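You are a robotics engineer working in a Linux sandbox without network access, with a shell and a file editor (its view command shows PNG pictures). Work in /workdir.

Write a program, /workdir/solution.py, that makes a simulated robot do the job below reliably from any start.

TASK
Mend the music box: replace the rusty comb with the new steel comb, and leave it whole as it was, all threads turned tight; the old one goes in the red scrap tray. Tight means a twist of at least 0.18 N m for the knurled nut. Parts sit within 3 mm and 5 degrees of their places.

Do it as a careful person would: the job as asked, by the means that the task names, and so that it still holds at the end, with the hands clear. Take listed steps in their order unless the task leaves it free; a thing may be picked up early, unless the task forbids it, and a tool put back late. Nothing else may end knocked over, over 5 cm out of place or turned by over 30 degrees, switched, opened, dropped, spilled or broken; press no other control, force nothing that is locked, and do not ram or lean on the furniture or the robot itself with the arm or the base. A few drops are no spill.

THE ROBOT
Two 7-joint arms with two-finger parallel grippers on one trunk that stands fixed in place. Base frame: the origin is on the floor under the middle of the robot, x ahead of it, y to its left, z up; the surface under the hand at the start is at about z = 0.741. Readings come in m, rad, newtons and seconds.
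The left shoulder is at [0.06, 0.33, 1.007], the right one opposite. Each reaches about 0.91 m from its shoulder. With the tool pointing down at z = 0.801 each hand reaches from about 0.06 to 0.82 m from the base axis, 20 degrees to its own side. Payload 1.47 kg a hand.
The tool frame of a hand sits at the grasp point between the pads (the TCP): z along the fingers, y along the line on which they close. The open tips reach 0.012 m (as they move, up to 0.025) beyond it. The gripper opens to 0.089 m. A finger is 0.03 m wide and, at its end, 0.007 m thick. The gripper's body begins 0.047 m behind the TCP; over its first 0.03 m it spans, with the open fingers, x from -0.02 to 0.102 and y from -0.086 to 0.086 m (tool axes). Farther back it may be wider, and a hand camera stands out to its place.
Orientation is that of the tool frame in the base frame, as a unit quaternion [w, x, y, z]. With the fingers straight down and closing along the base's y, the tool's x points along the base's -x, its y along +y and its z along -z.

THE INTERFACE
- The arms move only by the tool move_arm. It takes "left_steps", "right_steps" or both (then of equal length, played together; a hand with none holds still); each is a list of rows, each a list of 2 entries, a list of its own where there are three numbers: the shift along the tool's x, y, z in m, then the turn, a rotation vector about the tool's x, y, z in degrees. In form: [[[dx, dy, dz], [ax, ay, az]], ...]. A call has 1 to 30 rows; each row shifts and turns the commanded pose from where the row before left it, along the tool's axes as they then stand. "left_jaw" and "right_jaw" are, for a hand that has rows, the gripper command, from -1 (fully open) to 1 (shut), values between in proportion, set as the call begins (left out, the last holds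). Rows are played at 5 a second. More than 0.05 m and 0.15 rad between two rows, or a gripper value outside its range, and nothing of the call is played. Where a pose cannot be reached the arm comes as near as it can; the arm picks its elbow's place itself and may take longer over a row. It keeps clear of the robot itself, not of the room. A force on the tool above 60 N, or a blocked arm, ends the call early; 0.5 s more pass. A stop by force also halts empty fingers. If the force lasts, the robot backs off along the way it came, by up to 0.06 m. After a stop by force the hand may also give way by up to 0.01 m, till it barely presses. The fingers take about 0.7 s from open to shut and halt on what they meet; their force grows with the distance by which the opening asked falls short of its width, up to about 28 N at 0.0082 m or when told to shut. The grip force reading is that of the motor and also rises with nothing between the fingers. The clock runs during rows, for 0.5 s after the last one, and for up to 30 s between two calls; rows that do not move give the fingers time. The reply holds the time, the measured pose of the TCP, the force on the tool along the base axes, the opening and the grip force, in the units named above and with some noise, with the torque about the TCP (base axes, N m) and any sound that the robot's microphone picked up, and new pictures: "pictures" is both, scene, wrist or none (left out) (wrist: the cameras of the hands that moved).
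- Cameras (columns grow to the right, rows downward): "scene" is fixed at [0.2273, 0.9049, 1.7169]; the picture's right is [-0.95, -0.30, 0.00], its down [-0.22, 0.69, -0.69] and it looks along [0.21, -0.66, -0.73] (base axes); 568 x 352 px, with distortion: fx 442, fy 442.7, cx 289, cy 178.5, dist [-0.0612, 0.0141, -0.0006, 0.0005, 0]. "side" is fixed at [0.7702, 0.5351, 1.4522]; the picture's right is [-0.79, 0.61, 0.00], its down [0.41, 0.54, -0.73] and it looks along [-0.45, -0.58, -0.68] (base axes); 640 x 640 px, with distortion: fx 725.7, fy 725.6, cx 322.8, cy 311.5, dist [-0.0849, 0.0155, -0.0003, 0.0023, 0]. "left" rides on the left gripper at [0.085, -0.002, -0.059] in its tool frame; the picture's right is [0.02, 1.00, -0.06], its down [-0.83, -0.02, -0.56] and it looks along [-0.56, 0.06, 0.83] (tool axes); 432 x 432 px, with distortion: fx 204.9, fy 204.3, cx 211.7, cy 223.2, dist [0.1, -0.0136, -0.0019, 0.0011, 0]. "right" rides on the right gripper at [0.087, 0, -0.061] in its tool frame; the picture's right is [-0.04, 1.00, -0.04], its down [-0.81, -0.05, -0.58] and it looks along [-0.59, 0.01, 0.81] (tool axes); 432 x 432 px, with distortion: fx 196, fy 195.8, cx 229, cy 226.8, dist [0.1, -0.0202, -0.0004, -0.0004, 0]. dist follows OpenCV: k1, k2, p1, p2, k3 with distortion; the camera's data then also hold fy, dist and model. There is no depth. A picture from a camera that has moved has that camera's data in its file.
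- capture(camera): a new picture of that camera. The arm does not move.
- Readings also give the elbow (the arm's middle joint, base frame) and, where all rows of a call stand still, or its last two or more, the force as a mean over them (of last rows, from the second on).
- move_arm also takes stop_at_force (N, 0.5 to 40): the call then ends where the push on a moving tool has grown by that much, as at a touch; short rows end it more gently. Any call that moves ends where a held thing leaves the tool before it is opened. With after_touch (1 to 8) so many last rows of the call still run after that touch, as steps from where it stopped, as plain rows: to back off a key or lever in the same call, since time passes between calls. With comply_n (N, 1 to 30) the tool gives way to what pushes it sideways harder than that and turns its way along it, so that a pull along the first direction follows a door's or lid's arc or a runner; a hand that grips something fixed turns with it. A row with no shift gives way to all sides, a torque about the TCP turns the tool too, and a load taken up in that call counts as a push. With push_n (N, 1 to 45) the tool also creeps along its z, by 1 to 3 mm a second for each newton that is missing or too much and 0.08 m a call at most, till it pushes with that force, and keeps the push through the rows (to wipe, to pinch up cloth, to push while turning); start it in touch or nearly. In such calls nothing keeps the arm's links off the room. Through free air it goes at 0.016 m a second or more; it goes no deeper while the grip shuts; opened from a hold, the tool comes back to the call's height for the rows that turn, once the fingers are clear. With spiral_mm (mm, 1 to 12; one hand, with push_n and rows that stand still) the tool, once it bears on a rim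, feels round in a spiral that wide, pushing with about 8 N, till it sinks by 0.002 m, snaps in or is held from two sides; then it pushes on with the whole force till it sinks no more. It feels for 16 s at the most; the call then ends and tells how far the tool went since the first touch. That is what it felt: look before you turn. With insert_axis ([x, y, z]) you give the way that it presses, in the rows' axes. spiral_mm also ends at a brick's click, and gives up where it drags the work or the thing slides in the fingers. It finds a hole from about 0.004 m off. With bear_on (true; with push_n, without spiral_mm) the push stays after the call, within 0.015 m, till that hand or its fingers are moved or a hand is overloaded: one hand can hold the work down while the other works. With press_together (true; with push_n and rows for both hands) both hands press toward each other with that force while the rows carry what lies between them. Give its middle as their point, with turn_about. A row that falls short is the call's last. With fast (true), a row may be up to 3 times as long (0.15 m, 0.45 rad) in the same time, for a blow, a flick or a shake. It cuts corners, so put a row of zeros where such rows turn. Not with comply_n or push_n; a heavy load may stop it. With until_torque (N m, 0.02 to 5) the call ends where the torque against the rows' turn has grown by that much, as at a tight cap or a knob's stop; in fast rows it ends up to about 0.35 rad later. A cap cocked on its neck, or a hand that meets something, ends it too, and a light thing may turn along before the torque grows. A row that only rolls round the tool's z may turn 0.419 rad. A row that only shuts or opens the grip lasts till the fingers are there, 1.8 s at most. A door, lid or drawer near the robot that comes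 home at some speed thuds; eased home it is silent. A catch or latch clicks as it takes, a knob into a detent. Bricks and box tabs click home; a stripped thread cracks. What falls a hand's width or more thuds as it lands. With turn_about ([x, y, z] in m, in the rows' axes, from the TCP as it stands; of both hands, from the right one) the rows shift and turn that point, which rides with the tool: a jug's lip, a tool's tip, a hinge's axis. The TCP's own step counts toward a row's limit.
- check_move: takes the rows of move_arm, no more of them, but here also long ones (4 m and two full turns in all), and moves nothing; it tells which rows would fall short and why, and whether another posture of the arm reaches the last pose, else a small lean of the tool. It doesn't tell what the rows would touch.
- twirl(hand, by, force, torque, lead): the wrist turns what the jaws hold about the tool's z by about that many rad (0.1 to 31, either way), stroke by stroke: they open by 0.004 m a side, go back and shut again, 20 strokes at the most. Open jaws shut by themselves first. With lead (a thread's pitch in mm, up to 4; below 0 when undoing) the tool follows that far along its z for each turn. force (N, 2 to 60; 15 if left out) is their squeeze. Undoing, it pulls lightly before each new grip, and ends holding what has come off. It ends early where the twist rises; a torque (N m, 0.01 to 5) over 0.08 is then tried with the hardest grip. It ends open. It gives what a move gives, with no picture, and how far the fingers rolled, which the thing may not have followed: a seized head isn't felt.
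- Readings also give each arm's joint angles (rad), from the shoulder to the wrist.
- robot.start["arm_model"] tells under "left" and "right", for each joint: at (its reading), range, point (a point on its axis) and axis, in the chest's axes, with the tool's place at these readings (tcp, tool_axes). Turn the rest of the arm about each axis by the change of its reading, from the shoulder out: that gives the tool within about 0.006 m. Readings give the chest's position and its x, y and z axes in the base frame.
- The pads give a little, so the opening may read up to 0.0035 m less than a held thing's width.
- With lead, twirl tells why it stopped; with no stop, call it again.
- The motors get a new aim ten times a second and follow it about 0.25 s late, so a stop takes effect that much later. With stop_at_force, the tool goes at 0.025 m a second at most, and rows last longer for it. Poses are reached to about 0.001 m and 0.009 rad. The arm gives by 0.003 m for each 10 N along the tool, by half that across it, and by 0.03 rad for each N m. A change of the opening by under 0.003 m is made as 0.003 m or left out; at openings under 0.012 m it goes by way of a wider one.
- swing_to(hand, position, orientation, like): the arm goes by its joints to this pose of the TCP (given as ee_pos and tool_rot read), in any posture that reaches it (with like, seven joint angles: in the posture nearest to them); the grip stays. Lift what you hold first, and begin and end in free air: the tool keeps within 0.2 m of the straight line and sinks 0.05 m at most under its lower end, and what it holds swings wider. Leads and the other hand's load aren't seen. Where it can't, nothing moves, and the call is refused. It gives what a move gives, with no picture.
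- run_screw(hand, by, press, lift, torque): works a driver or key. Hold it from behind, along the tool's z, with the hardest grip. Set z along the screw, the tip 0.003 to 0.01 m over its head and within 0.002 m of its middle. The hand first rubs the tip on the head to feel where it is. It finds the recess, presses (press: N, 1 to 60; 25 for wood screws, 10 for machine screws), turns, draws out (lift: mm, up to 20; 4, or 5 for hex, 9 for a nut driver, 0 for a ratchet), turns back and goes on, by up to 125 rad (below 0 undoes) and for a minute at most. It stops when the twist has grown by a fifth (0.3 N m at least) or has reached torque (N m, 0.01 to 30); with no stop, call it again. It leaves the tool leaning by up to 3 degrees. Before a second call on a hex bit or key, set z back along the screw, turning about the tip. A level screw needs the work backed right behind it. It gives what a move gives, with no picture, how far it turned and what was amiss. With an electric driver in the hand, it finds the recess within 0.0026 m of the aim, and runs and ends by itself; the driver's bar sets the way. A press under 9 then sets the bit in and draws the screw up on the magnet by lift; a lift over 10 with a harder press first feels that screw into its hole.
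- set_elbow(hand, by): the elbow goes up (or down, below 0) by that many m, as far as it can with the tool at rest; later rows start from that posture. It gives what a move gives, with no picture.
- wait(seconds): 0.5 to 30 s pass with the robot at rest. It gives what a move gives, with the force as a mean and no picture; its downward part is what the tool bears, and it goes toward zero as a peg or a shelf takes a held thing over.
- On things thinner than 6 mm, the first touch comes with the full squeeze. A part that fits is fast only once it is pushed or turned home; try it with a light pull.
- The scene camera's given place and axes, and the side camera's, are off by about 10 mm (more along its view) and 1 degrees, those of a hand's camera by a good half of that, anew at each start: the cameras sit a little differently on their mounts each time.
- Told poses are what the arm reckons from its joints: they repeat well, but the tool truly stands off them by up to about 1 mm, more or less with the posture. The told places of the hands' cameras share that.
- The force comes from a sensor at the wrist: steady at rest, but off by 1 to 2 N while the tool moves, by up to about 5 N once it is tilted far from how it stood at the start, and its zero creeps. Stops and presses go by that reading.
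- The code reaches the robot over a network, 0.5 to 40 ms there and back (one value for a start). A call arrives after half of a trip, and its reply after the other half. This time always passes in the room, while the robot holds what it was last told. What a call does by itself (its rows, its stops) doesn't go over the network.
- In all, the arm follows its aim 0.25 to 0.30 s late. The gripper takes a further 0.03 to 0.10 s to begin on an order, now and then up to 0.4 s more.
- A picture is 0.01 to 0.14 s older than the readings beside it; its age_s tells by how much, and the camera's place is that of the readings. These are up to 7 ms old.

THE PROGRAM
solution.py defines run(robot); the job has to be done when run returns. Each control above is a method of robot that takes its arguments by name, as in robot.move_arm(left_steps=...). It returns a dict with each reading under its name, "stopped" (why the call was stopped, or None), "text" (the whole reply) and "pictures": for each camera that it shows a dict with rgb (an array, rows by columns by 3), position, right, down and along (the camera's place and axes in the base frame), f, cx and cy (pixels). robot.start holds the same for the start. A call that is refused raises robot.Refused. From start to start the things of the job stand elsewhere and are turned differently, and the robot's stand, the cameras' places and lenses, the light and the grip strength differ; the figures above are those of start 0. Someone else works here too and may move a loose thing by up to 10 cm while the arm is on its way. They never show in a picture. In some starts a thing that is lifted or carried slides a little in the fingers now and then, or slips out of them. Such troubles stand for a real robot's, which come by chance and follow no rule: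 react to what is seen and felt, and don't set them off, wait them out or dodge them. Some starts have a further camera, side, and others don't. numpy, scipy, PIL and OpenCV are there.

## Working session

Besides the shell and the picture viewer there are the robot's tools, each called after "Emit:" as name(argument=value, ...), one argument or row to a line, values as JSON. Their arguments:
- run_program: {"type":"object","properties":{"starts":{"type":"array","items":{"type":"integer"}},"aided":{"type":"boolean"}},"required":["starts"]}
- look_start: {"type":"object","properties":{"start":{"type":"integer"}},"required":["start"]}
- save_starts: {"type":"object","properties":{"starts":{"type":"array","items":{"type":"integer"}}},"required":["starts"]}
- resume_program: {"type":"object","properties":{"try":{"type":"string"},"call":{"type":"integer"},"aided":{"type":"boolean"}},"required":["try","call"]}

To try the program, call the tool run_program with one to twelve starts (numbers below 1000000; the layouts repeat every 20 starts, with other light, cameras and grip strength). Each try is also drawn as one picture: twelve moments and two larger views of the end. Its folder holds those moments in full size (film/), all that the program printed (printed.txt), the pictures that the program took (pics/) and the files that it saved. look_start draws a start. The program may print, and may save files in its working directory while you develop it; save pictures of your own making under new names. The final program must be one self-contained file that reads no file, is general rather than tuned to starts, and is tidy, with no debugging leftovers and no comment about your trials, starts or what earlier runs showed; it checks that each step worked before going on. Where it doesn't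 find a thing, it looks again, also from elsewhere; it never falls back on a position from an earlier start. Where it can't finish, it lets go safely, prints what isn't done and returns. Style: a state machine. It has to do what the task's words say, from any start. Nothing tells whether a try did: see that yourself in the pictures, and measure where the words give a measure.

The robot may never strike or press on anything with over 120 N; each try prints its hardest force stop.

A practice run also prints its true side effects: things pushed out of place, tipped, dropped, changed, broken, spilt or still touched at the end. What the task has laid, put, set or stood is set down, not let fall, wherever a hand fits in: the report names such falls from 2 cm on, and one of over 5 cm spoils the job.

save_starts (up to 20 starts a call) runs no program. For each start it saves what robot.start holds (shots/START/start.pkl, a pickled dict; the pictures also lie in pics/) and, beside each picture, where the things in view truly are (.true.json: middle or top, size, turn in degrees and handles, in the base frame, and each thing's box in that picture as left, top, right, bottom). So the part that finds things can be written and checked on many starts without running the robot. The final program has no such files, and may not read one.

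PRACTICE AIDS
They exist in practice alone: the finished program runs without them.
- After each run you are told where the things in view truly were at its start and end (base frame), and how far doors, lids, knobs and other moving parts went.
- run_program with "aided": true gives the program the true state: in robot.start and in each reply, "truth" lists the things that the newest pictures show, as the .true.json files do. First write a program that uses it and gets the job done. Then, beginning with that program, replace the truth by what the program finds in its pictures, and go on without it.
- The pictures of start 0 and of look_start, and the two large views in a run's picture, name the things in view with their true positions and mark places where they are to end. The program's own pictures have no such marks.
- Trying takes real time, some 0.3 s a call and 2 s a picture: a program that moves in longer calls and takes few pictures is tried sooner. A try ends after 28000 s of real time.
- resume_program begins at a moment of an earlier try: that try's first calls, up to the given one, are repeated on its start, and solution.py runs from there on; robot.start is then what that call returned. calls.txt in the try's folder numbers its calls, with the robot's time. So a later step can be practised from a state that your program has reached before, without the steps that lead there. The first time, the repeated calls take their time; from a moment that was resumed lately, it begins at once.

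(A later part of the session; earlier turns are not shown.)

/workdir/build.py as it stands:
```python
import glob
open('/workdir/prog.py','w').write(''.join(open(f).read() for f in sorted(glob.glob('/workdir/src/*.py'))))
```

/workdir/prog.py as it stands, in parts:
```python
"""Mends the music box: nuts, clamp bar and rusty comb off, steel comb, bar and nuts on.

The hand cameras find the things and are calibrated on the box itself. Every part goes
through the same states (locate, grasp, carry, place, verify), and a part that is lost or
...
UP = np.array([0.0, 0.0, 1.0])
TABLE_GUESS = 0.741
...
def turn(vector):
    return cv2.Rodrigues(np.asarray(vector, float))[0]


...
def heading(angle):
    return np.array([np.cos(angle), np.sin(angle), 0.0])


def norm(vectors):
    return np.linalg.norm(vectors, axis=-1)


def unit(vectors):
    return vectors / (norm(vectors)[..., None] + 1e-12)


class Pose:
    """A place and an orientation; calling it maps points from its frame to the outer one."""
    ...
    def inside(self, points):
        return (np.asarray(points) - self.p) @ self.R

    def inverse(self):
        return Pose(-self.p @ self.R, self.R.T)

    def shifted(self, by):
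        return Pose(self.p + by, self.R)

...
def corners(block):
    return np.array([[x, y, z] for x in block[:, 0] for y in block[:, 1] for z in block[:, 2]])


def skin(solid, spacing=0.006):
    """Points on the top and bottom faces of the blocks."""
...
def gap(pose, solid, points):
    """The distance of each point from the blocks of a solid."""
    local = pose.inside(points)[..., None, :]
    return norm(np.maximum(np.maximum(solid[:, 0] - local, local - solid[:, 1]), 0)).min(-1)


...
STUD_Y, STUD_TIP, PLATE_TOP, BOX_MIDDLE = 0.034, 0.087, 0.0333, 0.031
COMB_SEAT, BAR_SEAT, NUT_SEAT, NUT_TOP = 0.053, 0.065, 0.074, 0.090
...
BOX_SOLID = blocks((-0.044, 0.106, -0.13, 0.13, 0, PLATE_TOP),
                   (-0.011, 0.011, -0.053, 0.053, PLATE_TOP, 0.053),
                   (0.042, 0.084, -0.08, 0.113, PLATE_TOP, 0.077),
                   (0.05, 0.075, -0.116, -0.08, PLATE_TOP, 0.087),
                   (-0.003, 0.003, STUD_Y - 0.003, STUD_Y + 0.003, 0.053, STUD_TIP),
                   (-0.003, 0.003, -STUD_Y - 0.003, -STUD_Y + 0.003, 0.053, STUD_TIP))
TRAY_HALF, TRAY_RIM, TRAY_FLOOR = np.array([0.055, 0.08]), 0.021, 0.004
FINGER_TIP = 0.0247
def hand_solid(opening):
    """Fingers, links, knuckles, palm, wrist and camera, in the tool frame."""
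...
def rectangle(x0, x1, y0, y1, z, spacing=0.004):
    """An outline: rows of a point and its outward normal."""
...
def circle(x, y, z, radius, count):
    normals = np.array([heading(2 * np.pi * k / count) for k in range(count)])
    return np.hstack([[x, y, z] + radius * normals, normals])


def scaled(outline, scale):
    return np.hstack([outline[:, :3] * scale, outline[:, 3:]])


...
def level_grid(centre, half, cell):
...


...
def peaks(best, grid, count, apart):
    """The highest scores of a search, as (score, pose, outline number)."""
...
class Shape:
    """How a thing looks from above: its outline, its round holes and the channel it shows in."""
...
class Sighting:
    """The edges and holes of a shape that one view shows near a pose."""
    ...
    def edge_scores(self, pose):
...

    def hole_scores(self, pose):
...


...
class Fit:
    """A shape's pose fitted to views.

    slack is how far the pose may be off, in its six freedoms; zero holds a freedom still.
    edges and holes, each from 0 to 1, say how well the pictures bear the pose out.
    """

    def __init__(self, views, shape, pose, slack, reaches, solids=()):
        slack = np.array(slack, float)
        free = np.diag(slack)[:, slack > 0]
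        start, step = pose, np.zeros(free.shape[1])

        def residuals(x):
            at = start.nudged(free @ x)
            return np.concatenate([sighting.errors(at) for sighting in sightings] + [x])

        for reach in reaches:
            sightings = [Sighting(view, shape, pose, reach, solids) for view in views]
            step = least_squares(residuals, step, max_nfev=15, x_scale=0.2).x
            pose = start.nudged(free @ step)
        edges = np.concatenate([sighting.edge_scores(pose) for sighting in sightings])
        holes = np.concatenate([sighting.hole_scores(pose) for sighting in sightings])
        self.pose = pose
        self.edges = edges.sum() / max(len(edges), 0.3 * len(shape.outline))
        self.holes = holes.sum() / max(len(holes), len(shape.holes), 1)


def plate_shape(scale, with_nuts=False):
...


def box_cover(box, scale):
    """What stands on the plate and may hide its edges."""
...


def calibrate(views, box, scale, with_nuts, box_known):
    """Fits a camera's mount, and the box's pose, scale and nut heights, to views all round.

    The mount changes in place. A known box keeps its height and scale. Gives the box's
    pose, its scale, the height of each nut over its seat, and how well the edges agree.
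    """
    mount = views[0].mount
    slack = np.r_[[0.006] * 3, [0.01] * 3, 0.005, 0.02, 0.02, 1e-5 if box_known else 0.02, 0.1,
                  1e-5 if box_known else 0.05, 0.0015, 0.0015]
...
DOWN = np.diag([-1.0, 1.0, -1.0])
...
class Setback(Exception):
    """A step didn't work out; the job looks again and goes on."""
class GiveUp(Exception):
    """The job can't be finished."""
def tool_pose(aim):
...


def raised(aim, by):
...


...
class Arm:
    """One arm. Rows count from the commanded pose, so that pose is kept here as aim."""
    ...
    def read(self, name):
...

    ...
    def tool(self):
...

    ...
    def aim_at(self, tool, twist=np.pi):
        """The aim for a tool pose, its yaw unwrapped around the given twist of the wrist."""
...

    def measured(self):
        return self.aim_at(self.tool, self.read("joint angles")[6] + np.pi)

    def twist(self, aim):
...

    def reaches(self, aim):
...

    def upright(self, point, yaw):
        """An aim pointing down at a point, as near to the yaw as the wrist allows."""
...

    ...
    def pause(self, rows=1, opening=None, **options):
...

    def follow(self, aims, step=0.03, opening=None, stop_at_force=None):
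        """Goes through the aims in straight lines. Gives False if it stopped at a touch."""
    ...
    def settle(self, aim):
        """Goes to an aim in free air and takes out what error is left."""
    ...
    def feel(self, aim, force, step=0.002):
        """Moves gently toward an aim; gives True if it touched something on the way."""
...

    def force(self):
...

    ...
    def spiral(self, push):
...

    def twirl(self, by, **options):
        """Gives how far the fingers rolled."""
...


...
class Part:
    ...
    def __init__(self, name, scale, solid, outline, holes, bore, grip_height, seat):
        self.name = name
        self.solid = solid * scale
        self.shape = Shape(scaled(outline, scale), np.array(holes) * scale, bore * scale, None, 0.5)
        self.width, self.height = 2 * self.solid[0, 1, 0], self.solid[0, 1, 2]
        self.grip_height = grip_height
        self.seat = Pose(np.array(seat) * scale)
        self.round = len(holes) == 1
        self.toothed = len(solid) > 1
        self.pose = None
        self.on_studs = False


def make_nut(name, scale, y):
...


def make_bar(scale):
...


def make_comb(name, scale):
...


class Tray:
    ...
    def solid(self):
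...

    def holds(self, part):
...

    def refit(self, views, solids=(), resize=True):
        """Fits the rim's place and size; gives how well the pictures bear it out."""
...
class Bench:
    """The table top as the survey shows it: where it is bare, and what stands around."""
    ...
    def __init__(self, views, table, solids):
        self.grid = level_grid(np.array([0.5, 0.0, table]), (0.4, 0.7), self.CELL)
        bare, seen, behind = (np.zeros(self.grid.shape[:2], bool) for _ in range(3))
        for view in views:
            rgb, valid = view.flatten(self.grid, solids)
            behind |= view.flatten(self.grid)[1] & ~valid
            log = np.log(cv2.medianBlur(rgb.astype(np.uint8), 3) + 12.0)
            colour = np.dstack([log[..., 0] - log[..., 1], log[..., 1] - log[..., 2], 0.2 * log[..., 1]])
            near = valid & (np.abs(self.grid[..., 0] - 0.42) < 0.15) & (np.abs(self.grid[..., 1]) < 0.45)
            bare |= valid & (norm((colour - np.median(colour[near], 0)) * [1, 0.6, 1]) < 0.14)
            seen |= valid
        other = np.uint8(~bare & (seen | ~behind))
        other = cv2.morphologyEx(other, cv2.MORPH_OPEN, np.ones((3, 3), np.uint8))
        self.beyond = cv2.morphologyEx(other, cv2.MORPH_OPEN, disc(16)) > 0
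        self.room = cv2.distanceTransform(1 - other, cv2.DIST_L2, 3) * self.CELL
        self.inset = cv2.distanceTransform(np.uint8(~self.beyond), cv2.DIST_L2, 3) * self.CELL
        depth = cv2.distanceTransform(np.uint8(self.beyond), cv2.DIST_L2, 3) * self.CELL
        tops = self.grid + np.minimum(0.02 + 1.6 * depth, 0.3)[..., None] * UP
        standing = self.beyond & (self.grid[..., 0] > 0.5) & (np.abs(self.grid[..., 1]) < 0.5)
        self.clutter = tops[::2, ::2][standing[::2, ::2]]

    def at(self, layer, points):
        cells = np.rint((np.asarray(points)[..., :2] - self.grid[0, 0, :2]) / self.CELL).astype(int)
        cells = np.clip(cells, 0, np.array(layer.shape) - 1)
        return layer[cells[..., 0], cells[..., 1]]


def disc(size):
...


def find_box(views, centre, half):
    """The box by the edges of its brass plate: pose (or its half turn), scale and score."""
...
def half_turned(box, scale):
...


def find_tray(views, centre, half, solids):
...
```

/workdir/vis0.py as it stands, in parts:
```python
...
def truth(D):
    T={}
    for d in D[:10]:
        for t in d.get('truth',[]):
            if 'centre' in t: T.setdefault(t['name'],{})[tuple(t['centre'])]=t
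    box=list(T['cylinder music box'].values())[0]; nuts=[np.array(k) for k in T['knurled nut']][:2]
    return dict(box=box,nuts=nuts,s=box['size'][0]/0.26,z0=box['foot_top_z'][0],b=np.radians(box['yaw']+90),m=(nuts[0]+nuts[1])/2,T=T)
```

View /workdir/v/a.png

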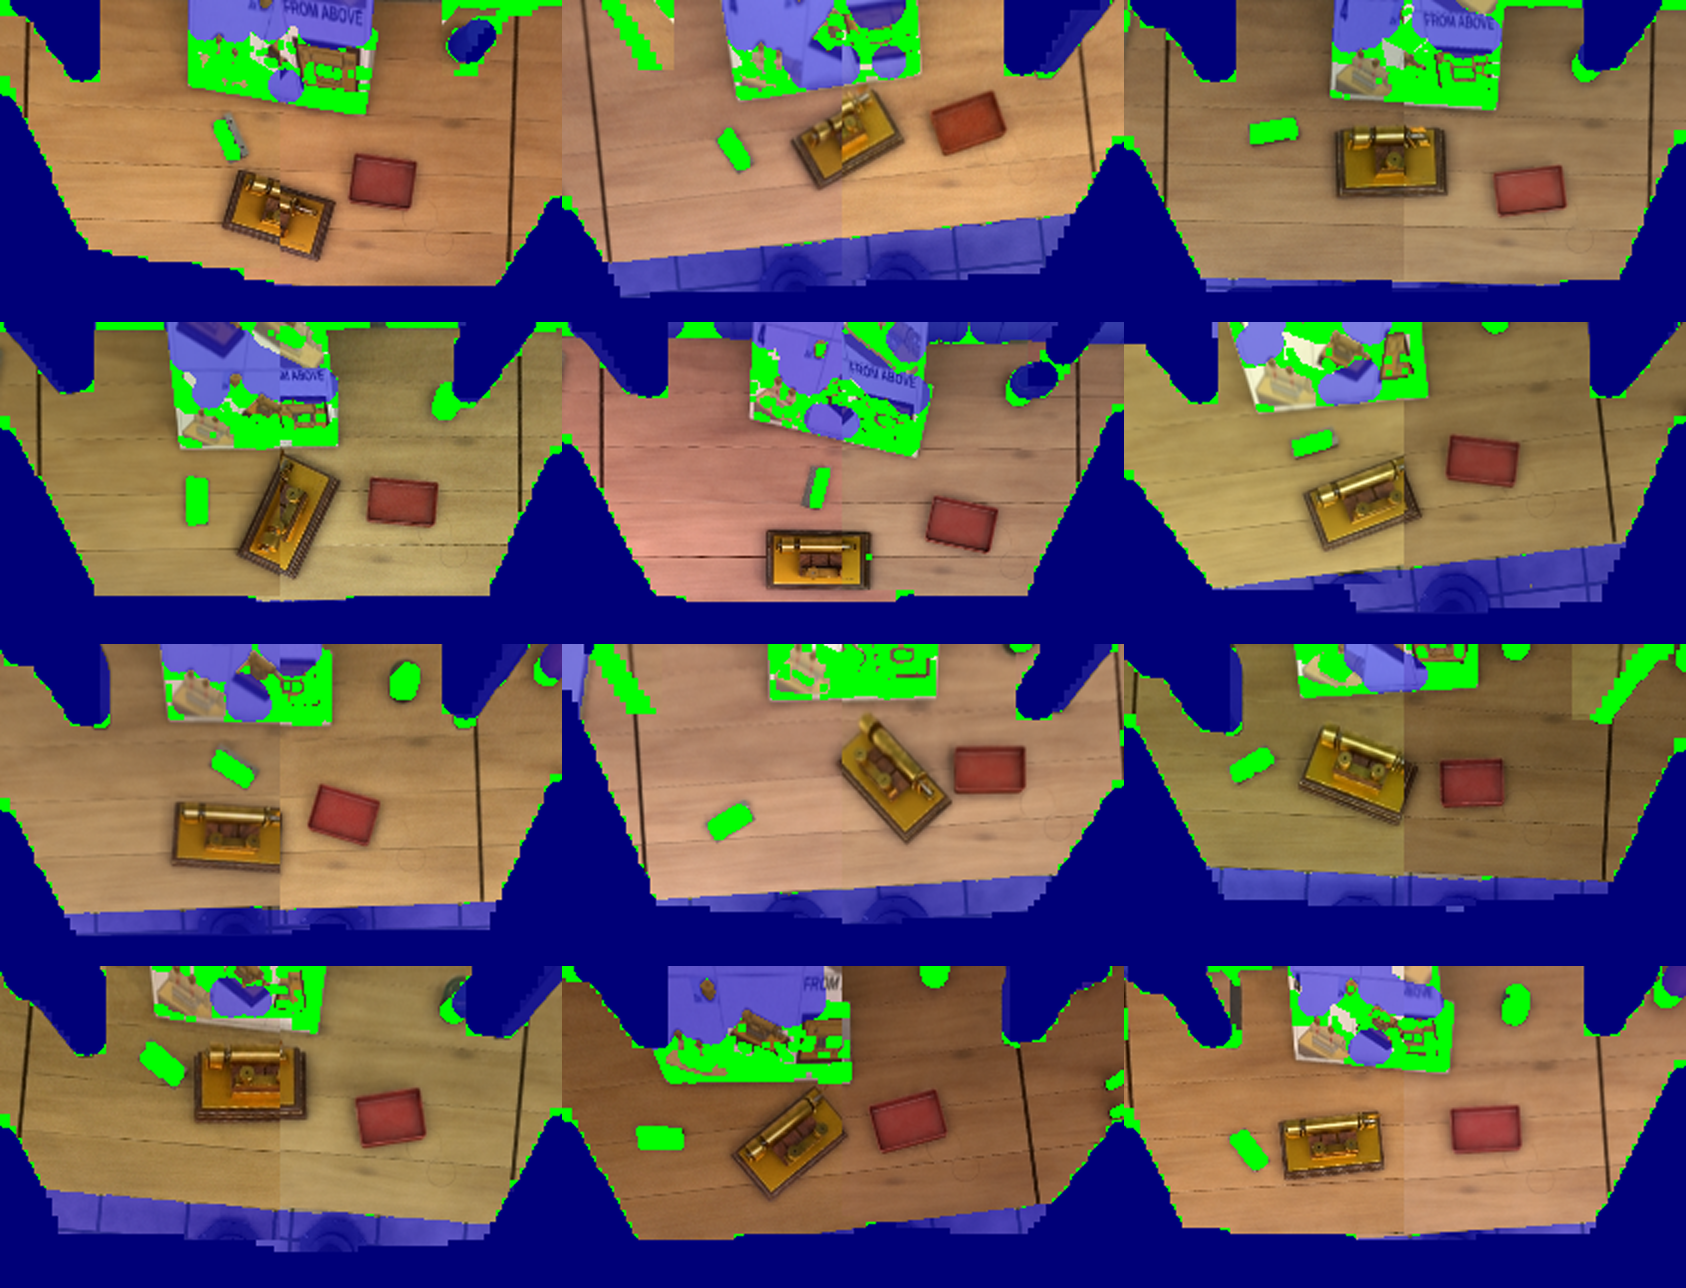

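```bash
cd /workdir && python3 - <<'E'
s=open('src/d_world.py').read()
a=s.index("        other = np.uint8(~bare"); b=s.index("    def at(self, layer")
s=s[:a]+'''        other = cv2.morphologyEx(np.uint8(~bare & (seen | ~behind)), cv2.MORPH_OPEN, disc(2))
        leaflet, self.leaflet = self.find_leaflet(other & seen)
        self.beyond = (cv2.morphologyEx(other, cv2.MORPH_OPEN, disc(16)) | leaflet) > 0
        self.room = cv2.distanceTransform(1 - (other | leaflet), cv2.DIST_L2, 3) * self.CELL
        self.inset = cv2.distanceTransform(np.uint8(~self.beyond), cv2.DIST_L2, 3) * self.CELL

    def find_leaflet(self, other):
        """The large thing at the back: its cells, and points on its face, which leans away."""
        back = other & (self.grid[..., 0] > 0.5) & (np.abs(self.grid[..., 1]) < 0.55)
        count, labels, stats, _ = cv2.connectedComponentsWithStats(np.uint8(back))
        cells, areas = np.zeros_like(other), stats[1:, cv2.CC_STAT_AREA]
        if count < 2 or areas.max() * self.CELL ** 2 < 0.012:
            return cells, np.zeros((0, 3))
        hull = cv2.convexHull(cv2.findNonZero(np.uint8(labels == areas.argmax() + 1)))
        cv2.fillConvexPoly(cells, hull, 1)
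        hull = cv2.approxPolyDP(hull, 3, True)[:, 0]
        ends = self.grid[hull[:, 1], hull[:, 0]]
        sides = np.roll(ends, -1, 0) - ends
        front = (ends + sides / 2)[:, 0] < ends[:, 0].mean()
        foot = (np.abs(sides[:, 1]) * front).argmax()
        points = self.grid[::2, ::2][cells[::2, ::2] > 0]
        depth = np.abs(np.cross(unit(sides[foot]), points - ends[foot])[:, 2])
        return cells, points + np.minimum(0.015 + 1.5 * depth, 0.3)[:, None] * UP

'''+s[b:]
open('src/d_world.py','w').write(s)
E
cat > src/e_job.py <<'E'


# ---------------------------------------------------------------- the workshop

class Workshop:
    """What is known of the bench, and the moves that keep clear of it."""

    def __init__(self, robot):
        self.arms = [Arm(robot, "left"), Arm(robot, "right")]
        self.box = self.scale = self.tray = self.bench = None
        self.parts = []
        self.arm = self.arms[0]
        self.held = None
        self.grip = None

    @property
    def table(self):
        return self.box.p[2]

    def place_box(self, box):
        self.box = box
        for part in self.parts:
            if part.on_studs:
                part.pose = box @ part.seat

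    def solids(self, without=None):
        parts = [(part.pose, part.solid) for part in self.parts
                 if part.pose is not None and part not in (without, self.held)]
        return [(self.box, BOX_SOLID * self.scale), (self.tray.pose, self.tray.solid)] + parts

    def obstacles(self, without=None):
        return np.concatenate([pose(skin(solid)) for pose, solid in self.solids(without)] + [self.bench.leaflet])

    def load(self, view):
        """The held part, as a solid that hides things in a view."""
        if not self.held:
            return []
        return [(view.tool @ self.grip.inverse(), self.held.solid + [[-0.004], [0.004]])]

    def clearance(self, pose, solid, points):
        """How far a solid stays from the points; nothing if it dips into the table."""
        if min(pose(corners(block))[:, 2].min() for block in solid) < self.table - 0.001:
            return 0.0
        near = points[norm(points[:, :2] - pose.p[:2]) < (0.15 if pose.R[2, 2] ** 2 > 0.95 else 0.33)]
        return gap(pose, solid, near).min(initial=1.0)

    def lowest(self, aim, outer, points, margin):
        """The lowest height for the tool at which its blocks, given by their corners, stay clear."""
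        level = Pose.level([aim[0], aim[1], 0], aim[3])
        outer = level.inside(tool_pose(np.r_[aim[:2], 0, aim[3:]])(outer))
        low, high = outer.min(1) - margin, outer.max(1) + margin
        points = level.inside(points[norm(points[:, :2] - aim[:2]) < np.abs(outer[..., :2]).max() * 1.5 + margin])
        under = ((points[:, None, :2] > low[:, :2]) & (points[:, None, :2] < high[:, :2])).all(-1)
        return (np.where(under, points[:, None, 2], 0).max(0, initial=self.table) - low[:, 2]).max()

    def travel(self, goal, opening=None, margin=0.02):
        """Takes the hand to an aim, over whatever is in the way; a part is carried low."""
        arm = self.arm
        outer = [corners(block) for block in hand_solid(max(arm.opening, opening or 0))]
        if self.held:
            outer += [self.grip.inside(corners(block)) for block in self.held.solid]
            margin = 0.009
        change, points = goal - arm.aim, self.obstacles()
        count = int(max(norm(change[:2]) / 0.012, np.abs(change[3:]).sum() / 0.1)) + 2
        path = np.linspace(arm.aim, goal, count)
        floor = np.array([self.lowest(aim, np.array(outer), points, margin) for aim in path])
        floor = np.maximum(floor, np.maximum(np.r_[floor[1:], 0], np.r_[0, floor[:-1]]))
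        height = np.maximum(path[:, 2], floor)
        path[:, 2] = np.minimum(np.maximum.accumulate(height), np.maximum.accumulate(height[::-1])[::-1])
        if path[0, 2] > arm.aim[2] + 0.004:
            arm.follow(path[:1], step=0.012)
        arm.follow([*path[1:], goal], step=0.012 if self.held else 0.02, opening=opening)

    def rest(self, arm):
        goal = arm.upright([0.3, 0.42 * arm.sign, self.table + 0.3], 0.6 * arm.sign)
        if norm(arm.aim[:3] - goal[:3]) > 0.01:
            working, self.arm = self.arm, arm
            try:
                self.travel(raised(arm.aim, max(self.table + 0.2 - arm.aim[2], 0)))
                self.travel(goal)
            finally:
                self.arm = working

    def use(self, arm):
        """Makes an arm the working one, with its camera calibrated and the other out of the way."""
        self.rest(self.arms[arm is self.arms[0]])
        self.arm = arm
        if not arm.calibrated:
            self.measure_box()

    def nearest_arm(self, point):
        return min(self.arms, key=lambda arm: max(norm((point - arm.shoulder)[:2]), 0.62)
                   - 0.01 * (arm is self.arm))

    def look_down(self, point, height, yaw=None, ahead=0.05):
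        """A view from above a point; ahead puts the tool beyond it, and so the camera over it."""
        arm = self.arm
        yaw = arm.upright(point, arm.aim[3] if yaw is None else yaw)[3]
        goal = arm.upright(point + UP * height + ahead * heading(yaw), yaw)
        for _ in range(20):
            if arm.reaches(goal):
                break
            outward = goal[:3] - arm.shoulder
            step = unit(outward * [1, 1, 0]) * (0.015 if norm(outward[:2]) < 0.4 else -0.015)
            goal = arm.upright(goal[:3] + step, yaw)
        goal[2] = max(goal[2], self.lowest(goal, np.array([corners(block) for block in hand_solid(0.089)]),
                                           self.obstacles(), 0.02))
        self.travel(goal, opening=None if self.held else 0.089)
        return arm.look()

    def measure_box(self, first=False):
        """Finds the box anew and calibrates the working camera on it; gives the nuts' heights."""
        arm = self.arm
        for attempt in range(4):
            middle = self.box((BOX_MIDDLE * self.scale, 0, 0))
            yaw = self.box.yaw + arm.sign * (0.4 + 0.8 * attempt)
            views = [self.look_down(middle, 0.26 + 0.02 * attempt, yaw, 0)]
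            box, scale, score = find_box(views, middle, 0.28)
            if score < 0.45:
                continue
            if np.cos(box.yaw - self.box.yaw) < 0:
                box = half_turned(box, scale)
            if first:
                self.scale = scale
            self.place_box(box @ Pose((BOX_MIDDLE * (scale - self.scale), 0, 0)))
            for angle, height, ahead in ((30, 0.19, 0.03), (90, 0.2, 0), (90, 0.145, 0.02),
                                         (150, 0.16, 0.04), (210, 0.19, 0.04)):
                views.append(self.look_down(self.box.p, height, self.box.yaw + arm.sign * np.radians(angle), ahead))
            for box in (self.box, half_turned(self.box, self.scale))[:1 + first]:
                box, scale, heights, edges, bores = calibrate(views, box, self.scale, first, self.load)
                if edges > 0.55 and (bores > 0.6 or not first):
                    self.scale, arm.calibrated = scale, True
                    self.place_box(box)
                    return heights
        raise GiveUp("the music box can't be made out")

    def box_unmoved(self, view):
        fit = Fit([view], plate_shape(self.scale), self.box, [0.005, 0.005, 0, 0, 0, 0.03], (0.004, 0.002),
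                  box_cover(self.box, self.scale) + self.load(view))
        return (fit.edges > 0.5 and norm(fit.pose.p - self.box.p) < 0.0022
                and abs(wrap(fit.pose.yaw - self.box.yaw)) < 0.015)

    def measure_tray(self):
        for attempt in range(4):
            view = self.look_down(self.tray.pose.p, 0.16 + 0.04 * attempt, self.arm.sign * 0.8 * attempt, 0.06)
            solids = [(self.box, BOX_SOLID * self.scale)] + self.load(view)
            tray, score = find_tray([view], self.tray.pose.p * [1, 1, 0] + UP * self.table, 0.25, solids)
            if score < 0.4:
                continue
            moved = norm(tray.pose.p - self.tray.pose.p) > 0.035
            self.tray = tray
            if tray.refit([view], solids) > 0.55 and not moved:
                return view
        raise GiveUp("the scrap tray can't be made out")


# ---------------------------------------------------------------- the job

ASIDE, TRAY, STUDS = "aside", "into the tray", "onto the studs"
TORQUE, LEAD = 0.24, 1.1
THREAD = 0.008


class Job(Workshop):
    """The state machine. Each state is a method that gives the name of the next one."""

    def __init__(self, robot):
        super().__init__(robot)
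        self.steps = []
        self.setbacks = 0
        self.opening = self.goal = None

    @property
    def part(self):
        return self.steps[0][0]

    @property
    def place(self):
        return self.steps[0][1]

    def run(self, state="survey"):
        while state != "done":
            try:
                state = getattr(self, state)()
            except (Setback, self.arm.robot.Refused) as setback:
                print(f"{state}: {setback}")
                self.setbacks += 1
                state = "recover" if self.setbacks < 15 else "give_up"
            except GiveUp as reason:
                print(reason)
                state = "give_up"

    # ---- finding the things

    def survey(self):
        for x, y, z in ((0.38, 0.2, 1.1), (0.46, 0.17, 1.15), (0.32, 0.26, 1.15)):
            views = []
            for arm in self.arms:
                arm.follow([arm.upright([x, y * arm.sign, z], 0)], opening=0.089)
            for arm in self.arms:
                views.append(arm.look())
            centre = np.array([0.45, 0, TABLE_GUESS])
            self.box, self.scale, box_score = find_box(views, centre, (0.3, 0.5))
            self.tray, tray_score = find_tray(views, centre, (0.3, 0.6), [(self.box, BOX_SOLID * self.scale)])
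            if box_score > 0.42 and tray_score > 0.42:
                self.tray.refit(views)
                self.bench = Bench(views, self.table, self.solids())
                self.overview = views
                return "calibrate"
        raise GiveUp("the music box or the scrap tray isn't in sight")

    def calibrate(self):
        self.arm = self.nearest_arm(self.box.p)
        self.rest(self.arms[self.arm is self.arms[0]])
        heights = self.measure_box(first=True)
        scale = self.scale
        nuts = [make_nut("left nut", scale, STUD_Y), make_nut("right nut", scale, -STUD_Y)]
        bar, old, new = make_bar(scale), make_comb("rusty comb", scale), make_comb("steel comb", scale)
        self.parts = [*nuts, bar, old, new]
        for part in (*nuts, bar, old):
            part.on_studs = True
        self.place_box(self.box)
        self.touch_bar()
        new.pose = self.spot_steel_comb(self.overview)
        new.sure = False
        self.steps = [(nuts[0], ASIDE), (nuts[1], ASIDE), (bar, ASIDE), (old, TRAY),
                      (new, STUDS), (bar, STUDS), (nuts[0], STUDS), (nuts[1], STUDS)]
        return "begin_step"

    def touch_bar(self):
        """Ties the camera's heights to the arm's, by a touch between the nuts."""
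        arm = self.arm
        top = arm.upright(self.box((0, 0, NUT_SEAT * self.scale + FINGER_TIP)), self.box.yaw + arm.sign * np.pi / 2)
        self.travel(raised(top, 0.055), opening=0.012)
        view = arm.look()
        if not self.box_unmoved(view):
            raise Setback("the box has been moved")
        if not arm.feel(raised(top, 0.025), 4, 0.004) and arm.feel(raised(top, -0.025), 3, 0.001):
            arm.pause(2)
            rise = arm.tool.p[2] - top[2]
            arm.follow([raised(top, 0.07)], step=0.01)
            arm.mount[:3] += view.told.R.T @ UP * rise
            self.place_box(self.box.shifted(UP * rise))
            self.tray.pose.p[2] = self.table
            return
        raise Setback("the clamp bar wasn't felt where it is seen")

    def spot_steel_comb(self, views):
        grid = level_grid(np.array([0.48, 0, self.table + 0.006]), (0.28, 0.6), 0.002)
        outline = scaled(rectangle(-0.025, 0.025, -0.055, 0.055, 0), self.scale)
        solids = [(pose, solid + [[-0.005], [0.005]]) for pose, solid in self.solids()]
        best = search(views, [outline], grid, np.radians(np.arange(-90, 90, 4)), greyness, solids,
                      self.bench.at(self.bench.inset, grid) > 0.02)
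        return peaks(best, grid, 1, 0.05)[0][1].shifted(-UP * 0.006)

    def begin_step(self):
        self.setbacks = 0
        if not self.steps:
            return "finish"
        print(f"{self.part.name} {self.place}")
        if self.place == TRAY:
            self.use(self.nearest_arm(self.tray.pose.p))
            self.measure_tray()
        return "locate" if self.part.sure else "search"

    def end_step(self):
        self.steps.pop(0)
        return "begin_step"

    def search(self):
        """Looks for the part round where it was last, then farther out."""
        part = self.part
        last = part.pose.p * [1, 1, 0] + UP * self.table
        for dx, dy, height in ((0, 0, 0.17), (0, 0, 0.22), (-0.1, 0, 0.2), (0, 0.14, 0.2), (0, -0.14, 0.2),
                               (0.1, 0, 0.2)):
            centre = last + [dx, dy, 0]
            self.use(self.nearest_arm(centre))
            view = self.look_down(centre, height, self.arm.aim[3] + (height > 0.21))
            fits = self.candidates(part, view, centre)
            if fits and fits[0].edges > 0.5 and fits[0].holes > 0.45:
                part.pose, part.sure = fits[0].pose, True
                return "locate"
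        raise GiveUp(f"the {part.name} isn't in sight")

    def candidates(self, part, view, centre):
        shape, solids = part.shape, self.solids(part)
        outline = np.concatenate([shape.outline] + [circle(*hole, shape.bore, 12) for hole in shape.holes])
        yaws = [0] if part.round else np.radians(np.arange(0, 180, 3))
        fits = []
        for level in (0, PLATE_TOP * self.scale):
            grid = level_grid(centre + UP * (level + part.height), 0.19, 0.0012)
            best = search([view], [outline[outline[:, 0] < part.width]], grid, yaws, None, solids)
            for _, pose, _ in peaks(best, grid, 4, 0.02):
                for flip in (0, np.pi)[:1 + part.toothed]:
                    start = pose @ Pose.level(-UP * part.height, flip)
                    fits.append(Fit([view], shape, start, [0.003, 0.003, 0.001, 0, 0, 0 if part.round else 0.05],
                                    (0.003, 0.0015), solids))
        return sorted(fits, key=lambda fit: -fit.edges - 0.5 * fit.holes)

    def locate(self):
        """Chooses a grip, and looks closely on the way to it."""
        part = self.part
        arm, grip, self.opening = self.choose_grip(part)
        self.use(arm)
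        aim = arm.aim_at(part.pose @ grip)
        views = [] if part.on_studs else [self.look_down(part.pose.p, 0.14, aim[3])]
        self.travel(self.hover(aim), opening=self.opening)
        views.append(arm.look())
        if part.on_studs:
            if not self.box_unmoved(views[0]):
                self.measure_box()
                raise Setback("the box has been moved")
        else:
            fit = Fit(views, part.shape, part.pose, [0.005, 0.005, 0.002, 0, 0, 0 if part.round else 0.05],
                      (0.004, 0.002, 0.0015), self.solids(part))
            if fit.edges < 0.45 or fit.holes < 0.55:
                part.sure = False
                raise Setback(f"the {part.name} isn't where it was")
            part.pose = fit.pose
        self.grip = grip
        return "grasp"

    def hover(self, aim):
        outer = np.array([corners(block) for block in hand_solid(self.opening)])
        return raised(aim, max(0.045, self.lowest(aim, outer, self.obstacles(), 0.015) - aim[2]))

    # ---- planning

    def grips(self, part):
        """Ways to hold a part, as (cost, tool pose in its frame, opening); the plain ones cost nothing."""
        angles = np.radians(np.arange(0, 360, 15) if part.round else [90, -90])
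        slides = (0, 0.008, -0.008) if part.round else (0, 0.012, -0.012, 0.024, -0.024)
        for angle in angles:
            for slide in slides[:1 if part.on_studs else None]:
                for rise in (0, 0.25 * part.height)[:1 if part.on_studs else None]:
                    for spare in (0.014, 0.008):
                        place = slide * heading(angle) + UP * (part.grip_height + rise + FINGER_TIP)
                        yield (20 * abs(slide) + 60 * rise + 0.1 * (spare < 0.01),
                               Pose(place, turn(UP * angle) @ DOWN), part.width + spare)

    def choose_grip(self, part):
        points, best = self.obstacles(part), (np.inf, None)
        for cost, grip, opening in sorted(self.grips(part), key=lambda option: option[0]):
            if cost > best[0]:
                break
            room = self.clearance(part.pose @ grip, hand_solid(opening), points)
            for arm in self.arms if room > 0.0015 else ():
                aim = arm.aim_at(part.pose @ grip)
                if not arm.reaches(aim):
                    continue
                total = cost + 60 * max(0.008 - room, 0) + 0.3 * (arm is not self.arm)
                total += 0.03 * abs(arm.twist(aim) - 2.2)
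                if self.place != ASIDE:
                    goal = self.final_pose(part, arm, grip, points)
                    total += 1.5 if goal is None else 0.02 * abs(arm.aim_at(goal @ grip)[3] - aim[3])
                if total < best[0]:
                    best = (total, (arm, grip, opening))
        if best[1] is None:
            raise GiveUp(f"the {part.name} can't be reached")
        return best[1]

    def final_pose(self, part, arm, grip, points):
        """Where the part ends this step if it is held so, or None if the arm can't get it there."""
        if self.place == TRAY:
            middle = part.solid[:, :, 0].min() / 2 + part.solid[:, :, 0].max() / 2
            poses = [self.tray.pose @ Pose.level(UP * TRAY_FLOOR, flip) @ Pose((shift - middle, 0, 0))
                     for flip in (0, np.pi) for shift in (0.006,)]
        elif norm(grip.p[:2]) > 0.004 or grip.R[2, 2] > -0.998:
            return None
        elif part.round:
            yaws = self.box.yaw + arm.sign * np.pi / 2 - grip.yaw + np.array([0, 0.5, -0.5])
            poses = [Pose.level(self.box(part.seat.p), yaw) for yaw in yaws]
        else:
            poses = [self.box @ part.seat @ Pose.level((0, 0, 0), flip) for flip in (0, np.pi)[:2 - part.toothed]]
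        for pose in poses:
            if arm.reaches(arm.aim_at(pose @ grip)):
                return pose
        return None

    def parking_pose(self, part, points):
        """A free place nearby, from which the part can be taken straight to its end."""
        arm, bench = self.arm, self.bench
        now = arm.tool @ self.grip.inverse()
        size = norm(part.solid[..., :2]).max()
        spots = bench.grid[::3, ::3] * [1, 1, 0] + UP * self.table
        spots = spots[(bench.room[::3, ::3] > size + 0.015) & (bench.inset[::3, ::3] > size + 0.035)]
        costs = norm(spots - now.p) + 1.5 * np.maximum(0.14 - bench.at(bench.inset, spots), 0)
        costs += 1.5 * np.maximum(self.box.inside(spots)[:, 0] - 0.03, 0)
        plain = [grip for cost, grip, _ in self.grips(part) if cost == 0]
        hand, fallback = hand_solid(part.width + 0.016), None
        for spot in spots[np.argsort(costs)]:
            if norm((points - spot)[:, :2]).min() < 0.045:
                continue
            for change in sorted(np.radians(np.arange(-180, 180, 15)), key=abs):
                pose = Pose.level(spot, now.yaw + change)
                aim = arm.aim_at(pose @ self.grip)
                if (not arm.reaches(aim) or abs(arm.twist(aim) - np.pi) > 2.55
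                        or self.clearance(pose, part.solid, points) < 0.035
                        or self.clearance(pose @ self.grip, hand, points) < 0.015):
                    continue
                fallback = fallback or pose
                if self.place == ASIDE or any(
                        other.reaches(other.aim_at(pose @ grip)) and self.final_pose(part, other, grip, points)
                        and self.clearance(pose @ grip, hand, points) > 0.01
                        for other in self.arms for grip in plain):
                    return pose
        if fallback is None:
            raise GiveUp(f"there is no room for the {part.name}")
        return fallback

    # ---- taking a part

    def holding(self, part):
        return abs(self.arm.opening - part.width) < 0.004

    def measure_grip(self, view):
        """Updates where the part sits in the fingers; gives False if it isn't seen there."""
        part = self.held
        pose = view.tool @ self.grip.inverse()
        slack = [0.0005, 0.0005, 0.005, 0, 0, 0] if part.round else [0.005, 0.005, 0.005, 0, 0, 0.02]
        fit = Fit([view], part.shape, pose, slack, (0.007, 0.003, 0.0015))
        if fit.holes < 0.45:
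            return False
        if norm((fit.pose.p - pose.p)[:2]) < 0.0015:
            slack[:2] = 0.0003, 0.0003
            fit = Fit([view], part.shape, Pose([*pose.p[:2], fit.pose.p[2]], fit.pose.R), slack, (0.002, 0.0015))
        self.grip = fit.pose.inverse() @ view.tool
        return True

    def grasp(self):
        part, arm = self.part, self.arm
        aim = arm.aim_at(part.pose @ self.grip)
        arm.settle(self.hover(aim))
        if arm.feel(aim, 5, 0.004):
            part.sure = False
            raise Setback(f"the fingers met something on the way to the {part.name}")
        if part.round and part.on_studs:
            return "unscrew"
        arm.pause(4, opening=0)
        if not self.holding(part):
            part.sure = False
            raise Setback(f"the {part.name} isn't between the fingers")
        self.held, self.grip = part, part.pose.inverse() @ arm.tool
        if not part.on_studs and not self.measure_grip(arm.look()):
            self.held, part.sure = None, False
            raise Setback(f"the {part.name} doesn't sit right in the fingers")
        return "lift"

    def unscrew(self):
        nut, arm = self.part, self.arm
        for _ in range(6):
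            arm.twirl(-31, lead=-LEAD)
            if arm.stopped:
                break
        if "come off" not in arm.stopped or not self.holding(nut):
            nut.sure = False
            raise Setback(f"the {nut.name} didn't come off: {arm.stopped}")
        self.held, self.grip = nut, Pose(UP * (nut.grip_height + FINGER_TIP), DOWN)
        return "lift"

    def lift(self):
        part, arm = self.part, self.arm
        underside = (arm.tool @ self.grip.inverse()).p[2]
        height = self.table + STUD_TIP * self.scale + 0.012 - underside if part.on_studs else 0.012
        top = raised(arm.aim, height)
        for _ in range(4):
            if not arm.feel(top, 12, 0.003):
                part.on_studs = False
                return "carry"
            top[:2] += self.ease(np.zeros(3))
        raise Setback(f"the {part.name} sticks")

    def ease(self, resting):
        """Gives way to the sideways force on the tool; gives the shift."""
        shift = np.clip((self.arm.force() - resting)[:2] * 0.0003, -0.001, 0.001)
        self.arm.follow([self.arm.aim + np.r_[shift, 0, 0, 0, 0]])
        return shift

    # ---- bringing it to its place

    def carry(self):
        part, arm = self.part, self.arm
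        seen = self.measure_grip(arm.look())
        points = self.obstacles()
        self.goal = None
        if self.place == TRAY or (self.place == STUDS and seen):
            self.goal = self.final_pose(part, arm, self.grip, points)
        if self.goal is None:
            self.goal, state = self.parking_pose(part, points), "set_aside"
            height = 0.016
        elif self.place == TRAY:
            state, height = "scrap", TRAY_RIM + 0.009
        else:
            state, height = "put_on", STUD_TIP * self.scale - part.seat.p[2] + 0.011
        self.travel(raised(arm.aim_at(self.goal @ self.grip), height))
        return state

    def set_down(self):
        """Lowers the part to the goal till it touches, lets go, and gives a view of it."""
        part, arm = self.held, self.arm
        above, aim = arm.aim, arm.aim_at(self.goal @ self.grip)
        touched = arm.feel(raised(aim, -0.008), 3, 0.0015)
        if not touched or arm.tool.p[2] > aim[2] + 0.008:
            arm.follow([above], step=0.005)
            raise Setback(f"the {part.name} found no level place")
        part.pose = Pose([*(arm.tool @ self.grip.inverse()).p[:2], self.goal.p[2]], self.goal.R)
        return self.let_go()

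    def let_go(self):
        arm = self.arm
        arm.pause(3, opening=self.held.width + 0.01)
        self.held = None
        arm.follow([raised(arm.aim, 0.05)], step=0.008)
        return arm.look()

    def lies_there(self, part, view):
        fit = Fit([view], part.shape, part.pose, [0.003, 0.003, 0, 0, 0, 0 if part.round else 0.04],
                  (0.004, 0.002), self.solids(part))
        part.sure = fit.edges > 0.45 and fit.holes > 0.45
        if part.sure:
            part.pose = fit.pose
        return part.sure

    def set_aside(self):
        part = self.part
        self.measure_grip(self.arm.look())
        if not self.lies_there(part, self.set_down()):
            raise Setback(f"the {part.name} doesn't lie as it was put")
        return "end_step" if self.place == ASIDE else "locate"

    def scrap(self):
        part, view = self.part, self.arm.look()
        self.measure_grip(view)
        rim = Fit([view], self.tray.shape, self.tray.pose, [0.003, 0.003, 0, 0, 0, 0.03], (0.004, 0.002),
                  [(self.box, BOX_SOLID * self.scale)] + self.load(view))
        if rim.edges < 0.45 or norm(rim.pose.p - self.tray.pose.p) > 0.004:
            self.measure_tray()
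            raise Setback("the tray has been moved")
        self.lies_there(part, self.set_down())
        view = self.measure_tray()
        if not self.lies_there(part, view) or not self.tray.holds(part):
            raise Setback(f"the {part.name} isn't in the tray")
        return "end_step"

    def put_on(self):
        """Threads the part onto the studs, feeling for them if it lands on their tips."""
        part, arm = self.part, self.arm
        view = arm.look()
        if not self.box_unmoved(view):
            self.measure_box()
            raise Setback("the box has been moved")
        if not self.measure_grip(view):
            raise Setback(f"the {part.name} doesn't sit right in the fingers")
        home = arm.aim_at(self.goal @ self.grip)
        tips = STUD_TIP * self.scale - part.seat.p[2]
        enough = tips - 0.003 if part.round else 0.002
        above = raised(home, tips + 0.004)
        arm.settle(above)
        resting = arm.force()
        for attempt in range(4):
            arm.feel(raised(home, -0.003), 6, 0.0015)
            if tips - 0.003 < arm.tool.p[2] - home[2] and attempt:
                arm.spiral(8)
                home[:2] = arm.aim[:2]
            if arm.tool.p[2] - home[2] < enough:
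                break
            home[:2] += self.ease(resting)
        else:
            arm.follow([raised(above, 0.006)], step=0.003)
            raise Setback(f"the {part.name} won't go onto the studs")
        part.on_studs, part.pose = True, self.box @ part.seat
        if part.round:
            return "tighten"
        self.let_go()
        return "end_step"

    def tighten(self):
        nut, arm = self.part, self.arm
        underside = (arm.tool @ self.grip.inverse()).p[2]
        arm.pause(3, opening=nut.width + 0.01)
        self.held = None
        lowest = nut.pose.p[2] + THREAD * self.scale
        arm.settle(np.r_[nut.pose.p[:2], max(min(underside, lowest + 0.002), lowest) + nut.grip_height + FINGER_TIP,
                         arm.aim[3:]])
        rolled = 0
        while rolled < 70:
            rolled += arm.twirl(31, lead=LEAD, torque=TORQUE)
            if arm.stopped:
                break
        tight = "rose to the torque" in arm.stopped
        arm.follow([raised(arm.aim, 0.05)], step=0.008)
        fit = Fit([arm.look()], nut.shape, nut.pose, [0.0003, 0.0003, 0.006, 0, 0, 0], (0.006, 0.002, 0.0015))
        if not tight or fit.holes < 0.5 or fit.pose.p[2] > nut.pose.p[2] + 0.002:
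            raise GiveUp(f"the {nut.name} isn't tight on its seat")
        return "end_step"

    # ---- trouble, and the end

    def recover(self):
        arm = self.arm
        arm.pause(2)
        if self.held and self.holding(self.held):
            return "carry"
        if self.held:
            lost, self.held = self.held, None
            lost.pose, lost.sure, lost.on_studs = arm.tool @ self.grip.inverse(), False, False
        arm.pause(3, opening=max(arm.opening + 0.008, 0.03))
        arm.follow([raised(arm.aim, max(self.table + 0.15 - arm.aim[2], 0))], step=0.01)
        if not self.steps:
            return "survey"
        return "locate" if self.part.sure else "search"

    def finish(self):
        for arm in self.arms:
            self.rest(arm)
        print("The music box is mended.")
        return "done"

    def give_up(self):
        print("Not done:", ", ".join(f"{part.name} {place}" for part, place in self.steps) or "the whole job")
        for arm in self.arms:
            self.rest(arm)
        return "done"


def run(robot):
    Job(robot).run()
E
python3 - <<'E'
s=open('/workdir/src/d_world.py').read()
s=s.replace("        self.on_studs = False\n","        self.sure = True\n        self.on_studs = False\n")
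open('/workdir/src/d_world.py','w').write(s)
s=open('/workdir/src/b_vision.py').read()
s=s[:s.index("def calibrate")]+'''def calibrate(views, box, scale, first, load):
    """Fits a camera's mount, and the box's pose, to views from all round.

    The first time the nuts are still on: their bores count too, and the box's height and
    scale are fitted. The mount changes in place. Gives the box's pose and scale, the nuts'
    heights over their seats, and how well edges (in the worst view) and bores agree.
    """
    mount = views[0].mount
    slack = np.r_[[0.006] * 3, [0.01] * 3, 0.005, 0.02, 0.02, 0.02 * first, 0.1, 0.05 * first, 0.0015, 0.0015]
    start = np.r_[np.zeros(6), 0.005, box.p, box.yaw, scale, 0.0007, 0.0007]
    plate, x = plate_shape(1.0, first), np.zeros(len(slack))

    def unpack(x):
        values = start + slack * x
        bores = plate.holes * values[11] + values[12:12 + len(plate.holes), None] * UP
        return values[:7], Pose.level(values[7:10], values[10]), values[11], bores

    def residuals(x):
        new_mount, new_box, new_scale, bores = unpack(x)
        errors = [sighting.errors(new_box, new_mount, new_scale / scale, bores) for sighting in sightings]
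        return np.concatenate(errors + [x])

    for reach in (0.012, 0.006, 0.004, 0.002, 0.0015):
        mount[:], box, scale, bores = unpack(x)
        shape = Shape(scaled(plate.outline, scale), bores if reach < 0.005 else (), 0.003 * scale, goldness)
        sightings = [Sighting(view, shape, box, reach, box_cover(box, scale) + load(view)) for view in views]
        x = least_squares(residuals, x, max_nfev=20, x_scale=0.2).x
    mount[:], box, scale, bores = unpack(x)
    edges = min(np.r_[sighting.edge_scores(box), 0].mean() for sighting in sightings)
    holes = np.concatenate([sighting.hole_scores(box) for sighting in sightings] + [[0]]).mean()
    return box, scale, bores[:, 2] - NUT_TOP * scale, edges, holes
'''
open('/workdir/src/b_vision.py','w').write(s)
E
cat > devwrap.py <<'E'
"""dev only: runs prog.Job with logging; keeps prints tiny."""
import sys,pickle,builtins,traceback,copy,os,json
sys.path.insert(0,'/workdir')
import numpy as np
np.set_printoptions(precision=4,suppress=True,linewidth=200)
import importlib.util
def load_prog(path):
    spec=importlib.util.spec_from_file_location('prog',path); m=importlib.util.module_from_spec(spec); sys.modules['prog']=m; spec.loader.exec_module(m); return m
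LOG=[None]; N=[0]; REC=[]; TRUTH={}; SHORT=[]
def log(*a):
    LOG[0].write(' '.join(str(x) for x in a)+'\n'); LOG[0].flush()
class Spy:
    def __init__(s,r): s.r=r; s.start=r.start; s.Refused=r.Refused; s.t=0
    def __getattr__(s,k):
        f=getattr(s.r,k)
        def g(**kw):
            N[0]+=1
            r=f(**kw); s.t=r.get('t',s.t)
            side=kw.get('hand') or ('left' if 'left_steps' in kw else 'right')
            if 'truth' in r:
                for t in r['truth']: TRUTH.setdefault(t['name'],[])
                for n in {t['name'] for t in r['truth']}: TRUTH[n]=[t for t in r['truth'] if t['name']==n]
            if side+'_ee_pos' in r:
                o={a:b for a,b in kw.items() if not a.endswith('steps')}
                extra=[l for l in r['text'].split('\n') if not l.startswith(('left_','right_','chest','t:','stopped','truth'))]
                log('   #%d %.1f %s %s n%d'%(N[0],s.t,k[:5],side[0],len(kw.get(side+'_steps',[]))),o,'p',r[side+'_ee_pos'],'F',r.get(side+'_mean force',r[side+'_contact_force']),'T',r[side+'_ft_torque'],'w',r[side+'_grip_width'],'j7',r[side+'_joint angles'][6],r['stopped'] or '',extra or '')
            return r
        return g
def state_of(job):
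    j=copy.copy(job); d=dict(j.__dict__); robots=[a.robot for a in job.arms]; replies=[a.reply for a in job.arms]
    for a in job.arms: a.robot=None; a.reply={k:v for k,v in a.reply.items() if k not in('pictures',)}
    try: return pickle.dumps(d)
    finally:
        for a,r,q in zip(job.arms,robots,replies): a.robot=r; a.reply=q
def main(robot,path='/workdir/prog.py',patch=None,resume=None):
    import shutil; shutil.copy(path,'prog_used.py')
    P=load_prog('prog_used.py'); LOG[0]=open('log.txt','w'); spy=Spy(robot)
    def say(*a):
        log('SAY',*a); SHORT.append(' '.join(map(str,a)))
    P.print=say
    look=P.Arm.look
    def look2(a):
        v=look(a); v.call=N[0]
        REC.append(dict(call=N[0],hand=a.side,pic=a.reply['pictures'][a.side],p=v.tool.p,R=v.tool.R,w=a.opening,mount=a.mount.copy(),truth=a.reply.get('truth'),state=STATE[0],held=job.held.name if job.held else None))
        log('      view',N[0],'aim',a.aim,'err',((a.measured()-a.aim)*1e3).round(1),'twist model %.2f true %.2f'%(a.twist(a.aim),a.read('joint angles')[6]+np.pi))
        return v
    P.Arm.look=look2
    init=P.Fit.__init__
    def init2(f,views,shape,pose,slack,*a,**k):
        init(f,views,shape,pose,slack,*a,**k)
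        if STATE[0]!='search' or f.edges>0.5: log('      fit',[getattr(v,'call',0) for v in views],'n%d h%d'%(len(shape.outline),len(shape.holes)),f.pose.p,'yaw %.1f tilt %.1f'%(np.degrees(f.pose.yaw),np.degrees(f.pose.tilt)),'d',((f.pose.p-pose.p)*1e3).round(1),'e %.2f h %.2f'%(f.edges,f.holes))
    P.Fit.__init__=init2
    cal=P.calibrate
    def cal2(views,*a):
        r=cal(views,*a); log('      calib',r[0].p,'%.2f s %.4f'%(np.degrees(r[0].yaw),r[1]),r[2],'e %.2f h %.2f'%r[3:5],views[0].mount); return r
    P.calibrate=cal2
    STATE=['']; SAVES={}
    job=P.Job(spy); state='survey'
    if resume:
        N[0]=resume[1]; state,blob=pickle.load(open(resume[0]+'/saves.pkl','rb'))[resume[1]]
        job.__dict__.update(pickle.loads(blob))
        for a in job.arms: a.robot=spy
    if patch: patch(P,job,log)
    for name in P.STATES if hasattr(P,'STATES') else 'survey calibrate begin_step end_step search locate grasp unscrew lift carry set_aside scrap put_on tighten recover finish give_up reorient inspect'.split():
        if hasattr(P.Job,name):
            def wrap(name,f):
                def g(self):
                    STATE[0]=name; tr=''
                    if self.steps:
                        key={'clamp bar':'brass clamp bar','left nut':'knurled nut','right nut':'knurled nut'}.get(self.part.name,self.part.name)
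                        tr=[(t.get('centre'),t.get('yaw'),t.get('tilt')) for t in TRUTH.get(key,[])]
                    log('STATE',name,'call',N[0],'t',spy.t,tr,'grip',None if self.grip is None else (self.grip.p*1e3).round(1))
                    if name in('begin_step','put_on','recover','search','tighten','carry'):
                        ov=self.__dict__.pop('overview',None); SAVES[N[0]]=(name,state_of(self))
                        if ov: self.overview=ov
                    return f(self)
                return g
            setattr(P.Job,name,wrap(name,getattr(P.Job,name)))
    try: job.run(state)
    except Exception: log(traceback.format_exc()); SHORT.append(traceback.format_exc()[-400:])
    pickle.dump(REC,open('views.pkl','wb')); pickle.dump(SAVES,open('saves.pkl','wb'))
    print('|'.join(s[:70] for s in SHORT if not s.endswith(('aside','onto the studs','into the tray')) or ':' in s)[-500:])
E
cat > solution.py <<'E'
import sys; sys.path.insert(0,'/workdir')
import devwrap
def run(robot): devwrap.main(robot)
E
python3 build.py; sed -i 's/    im\[(B.room==0).*/    im[(B.room==0)\&~B.beyond]=(0,255,0); im[B.beyond]=im[B.beyond]*.5+(0,0,120); L=B.leaflet; ii=np.rint((L[:,:2]-B.grid[0,0,:2])\/.005).astype(int); im[ii[:,0],ii[:,1]]=np.outer((L[:,2]-.741)\/.3,[255,0,0])/' t6.py; python3 t6.py >/dev/null; python3 - <<'E'
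import cv2; i=cv2.imread('/workdir/v/a.png'); cv2.imwrite('/workdir/v/a.png',cv2.resize(i,None,fx=.7,fy=.7,interpolation=cv2.INTER_AREA))
E
```

```text
(no output)
```

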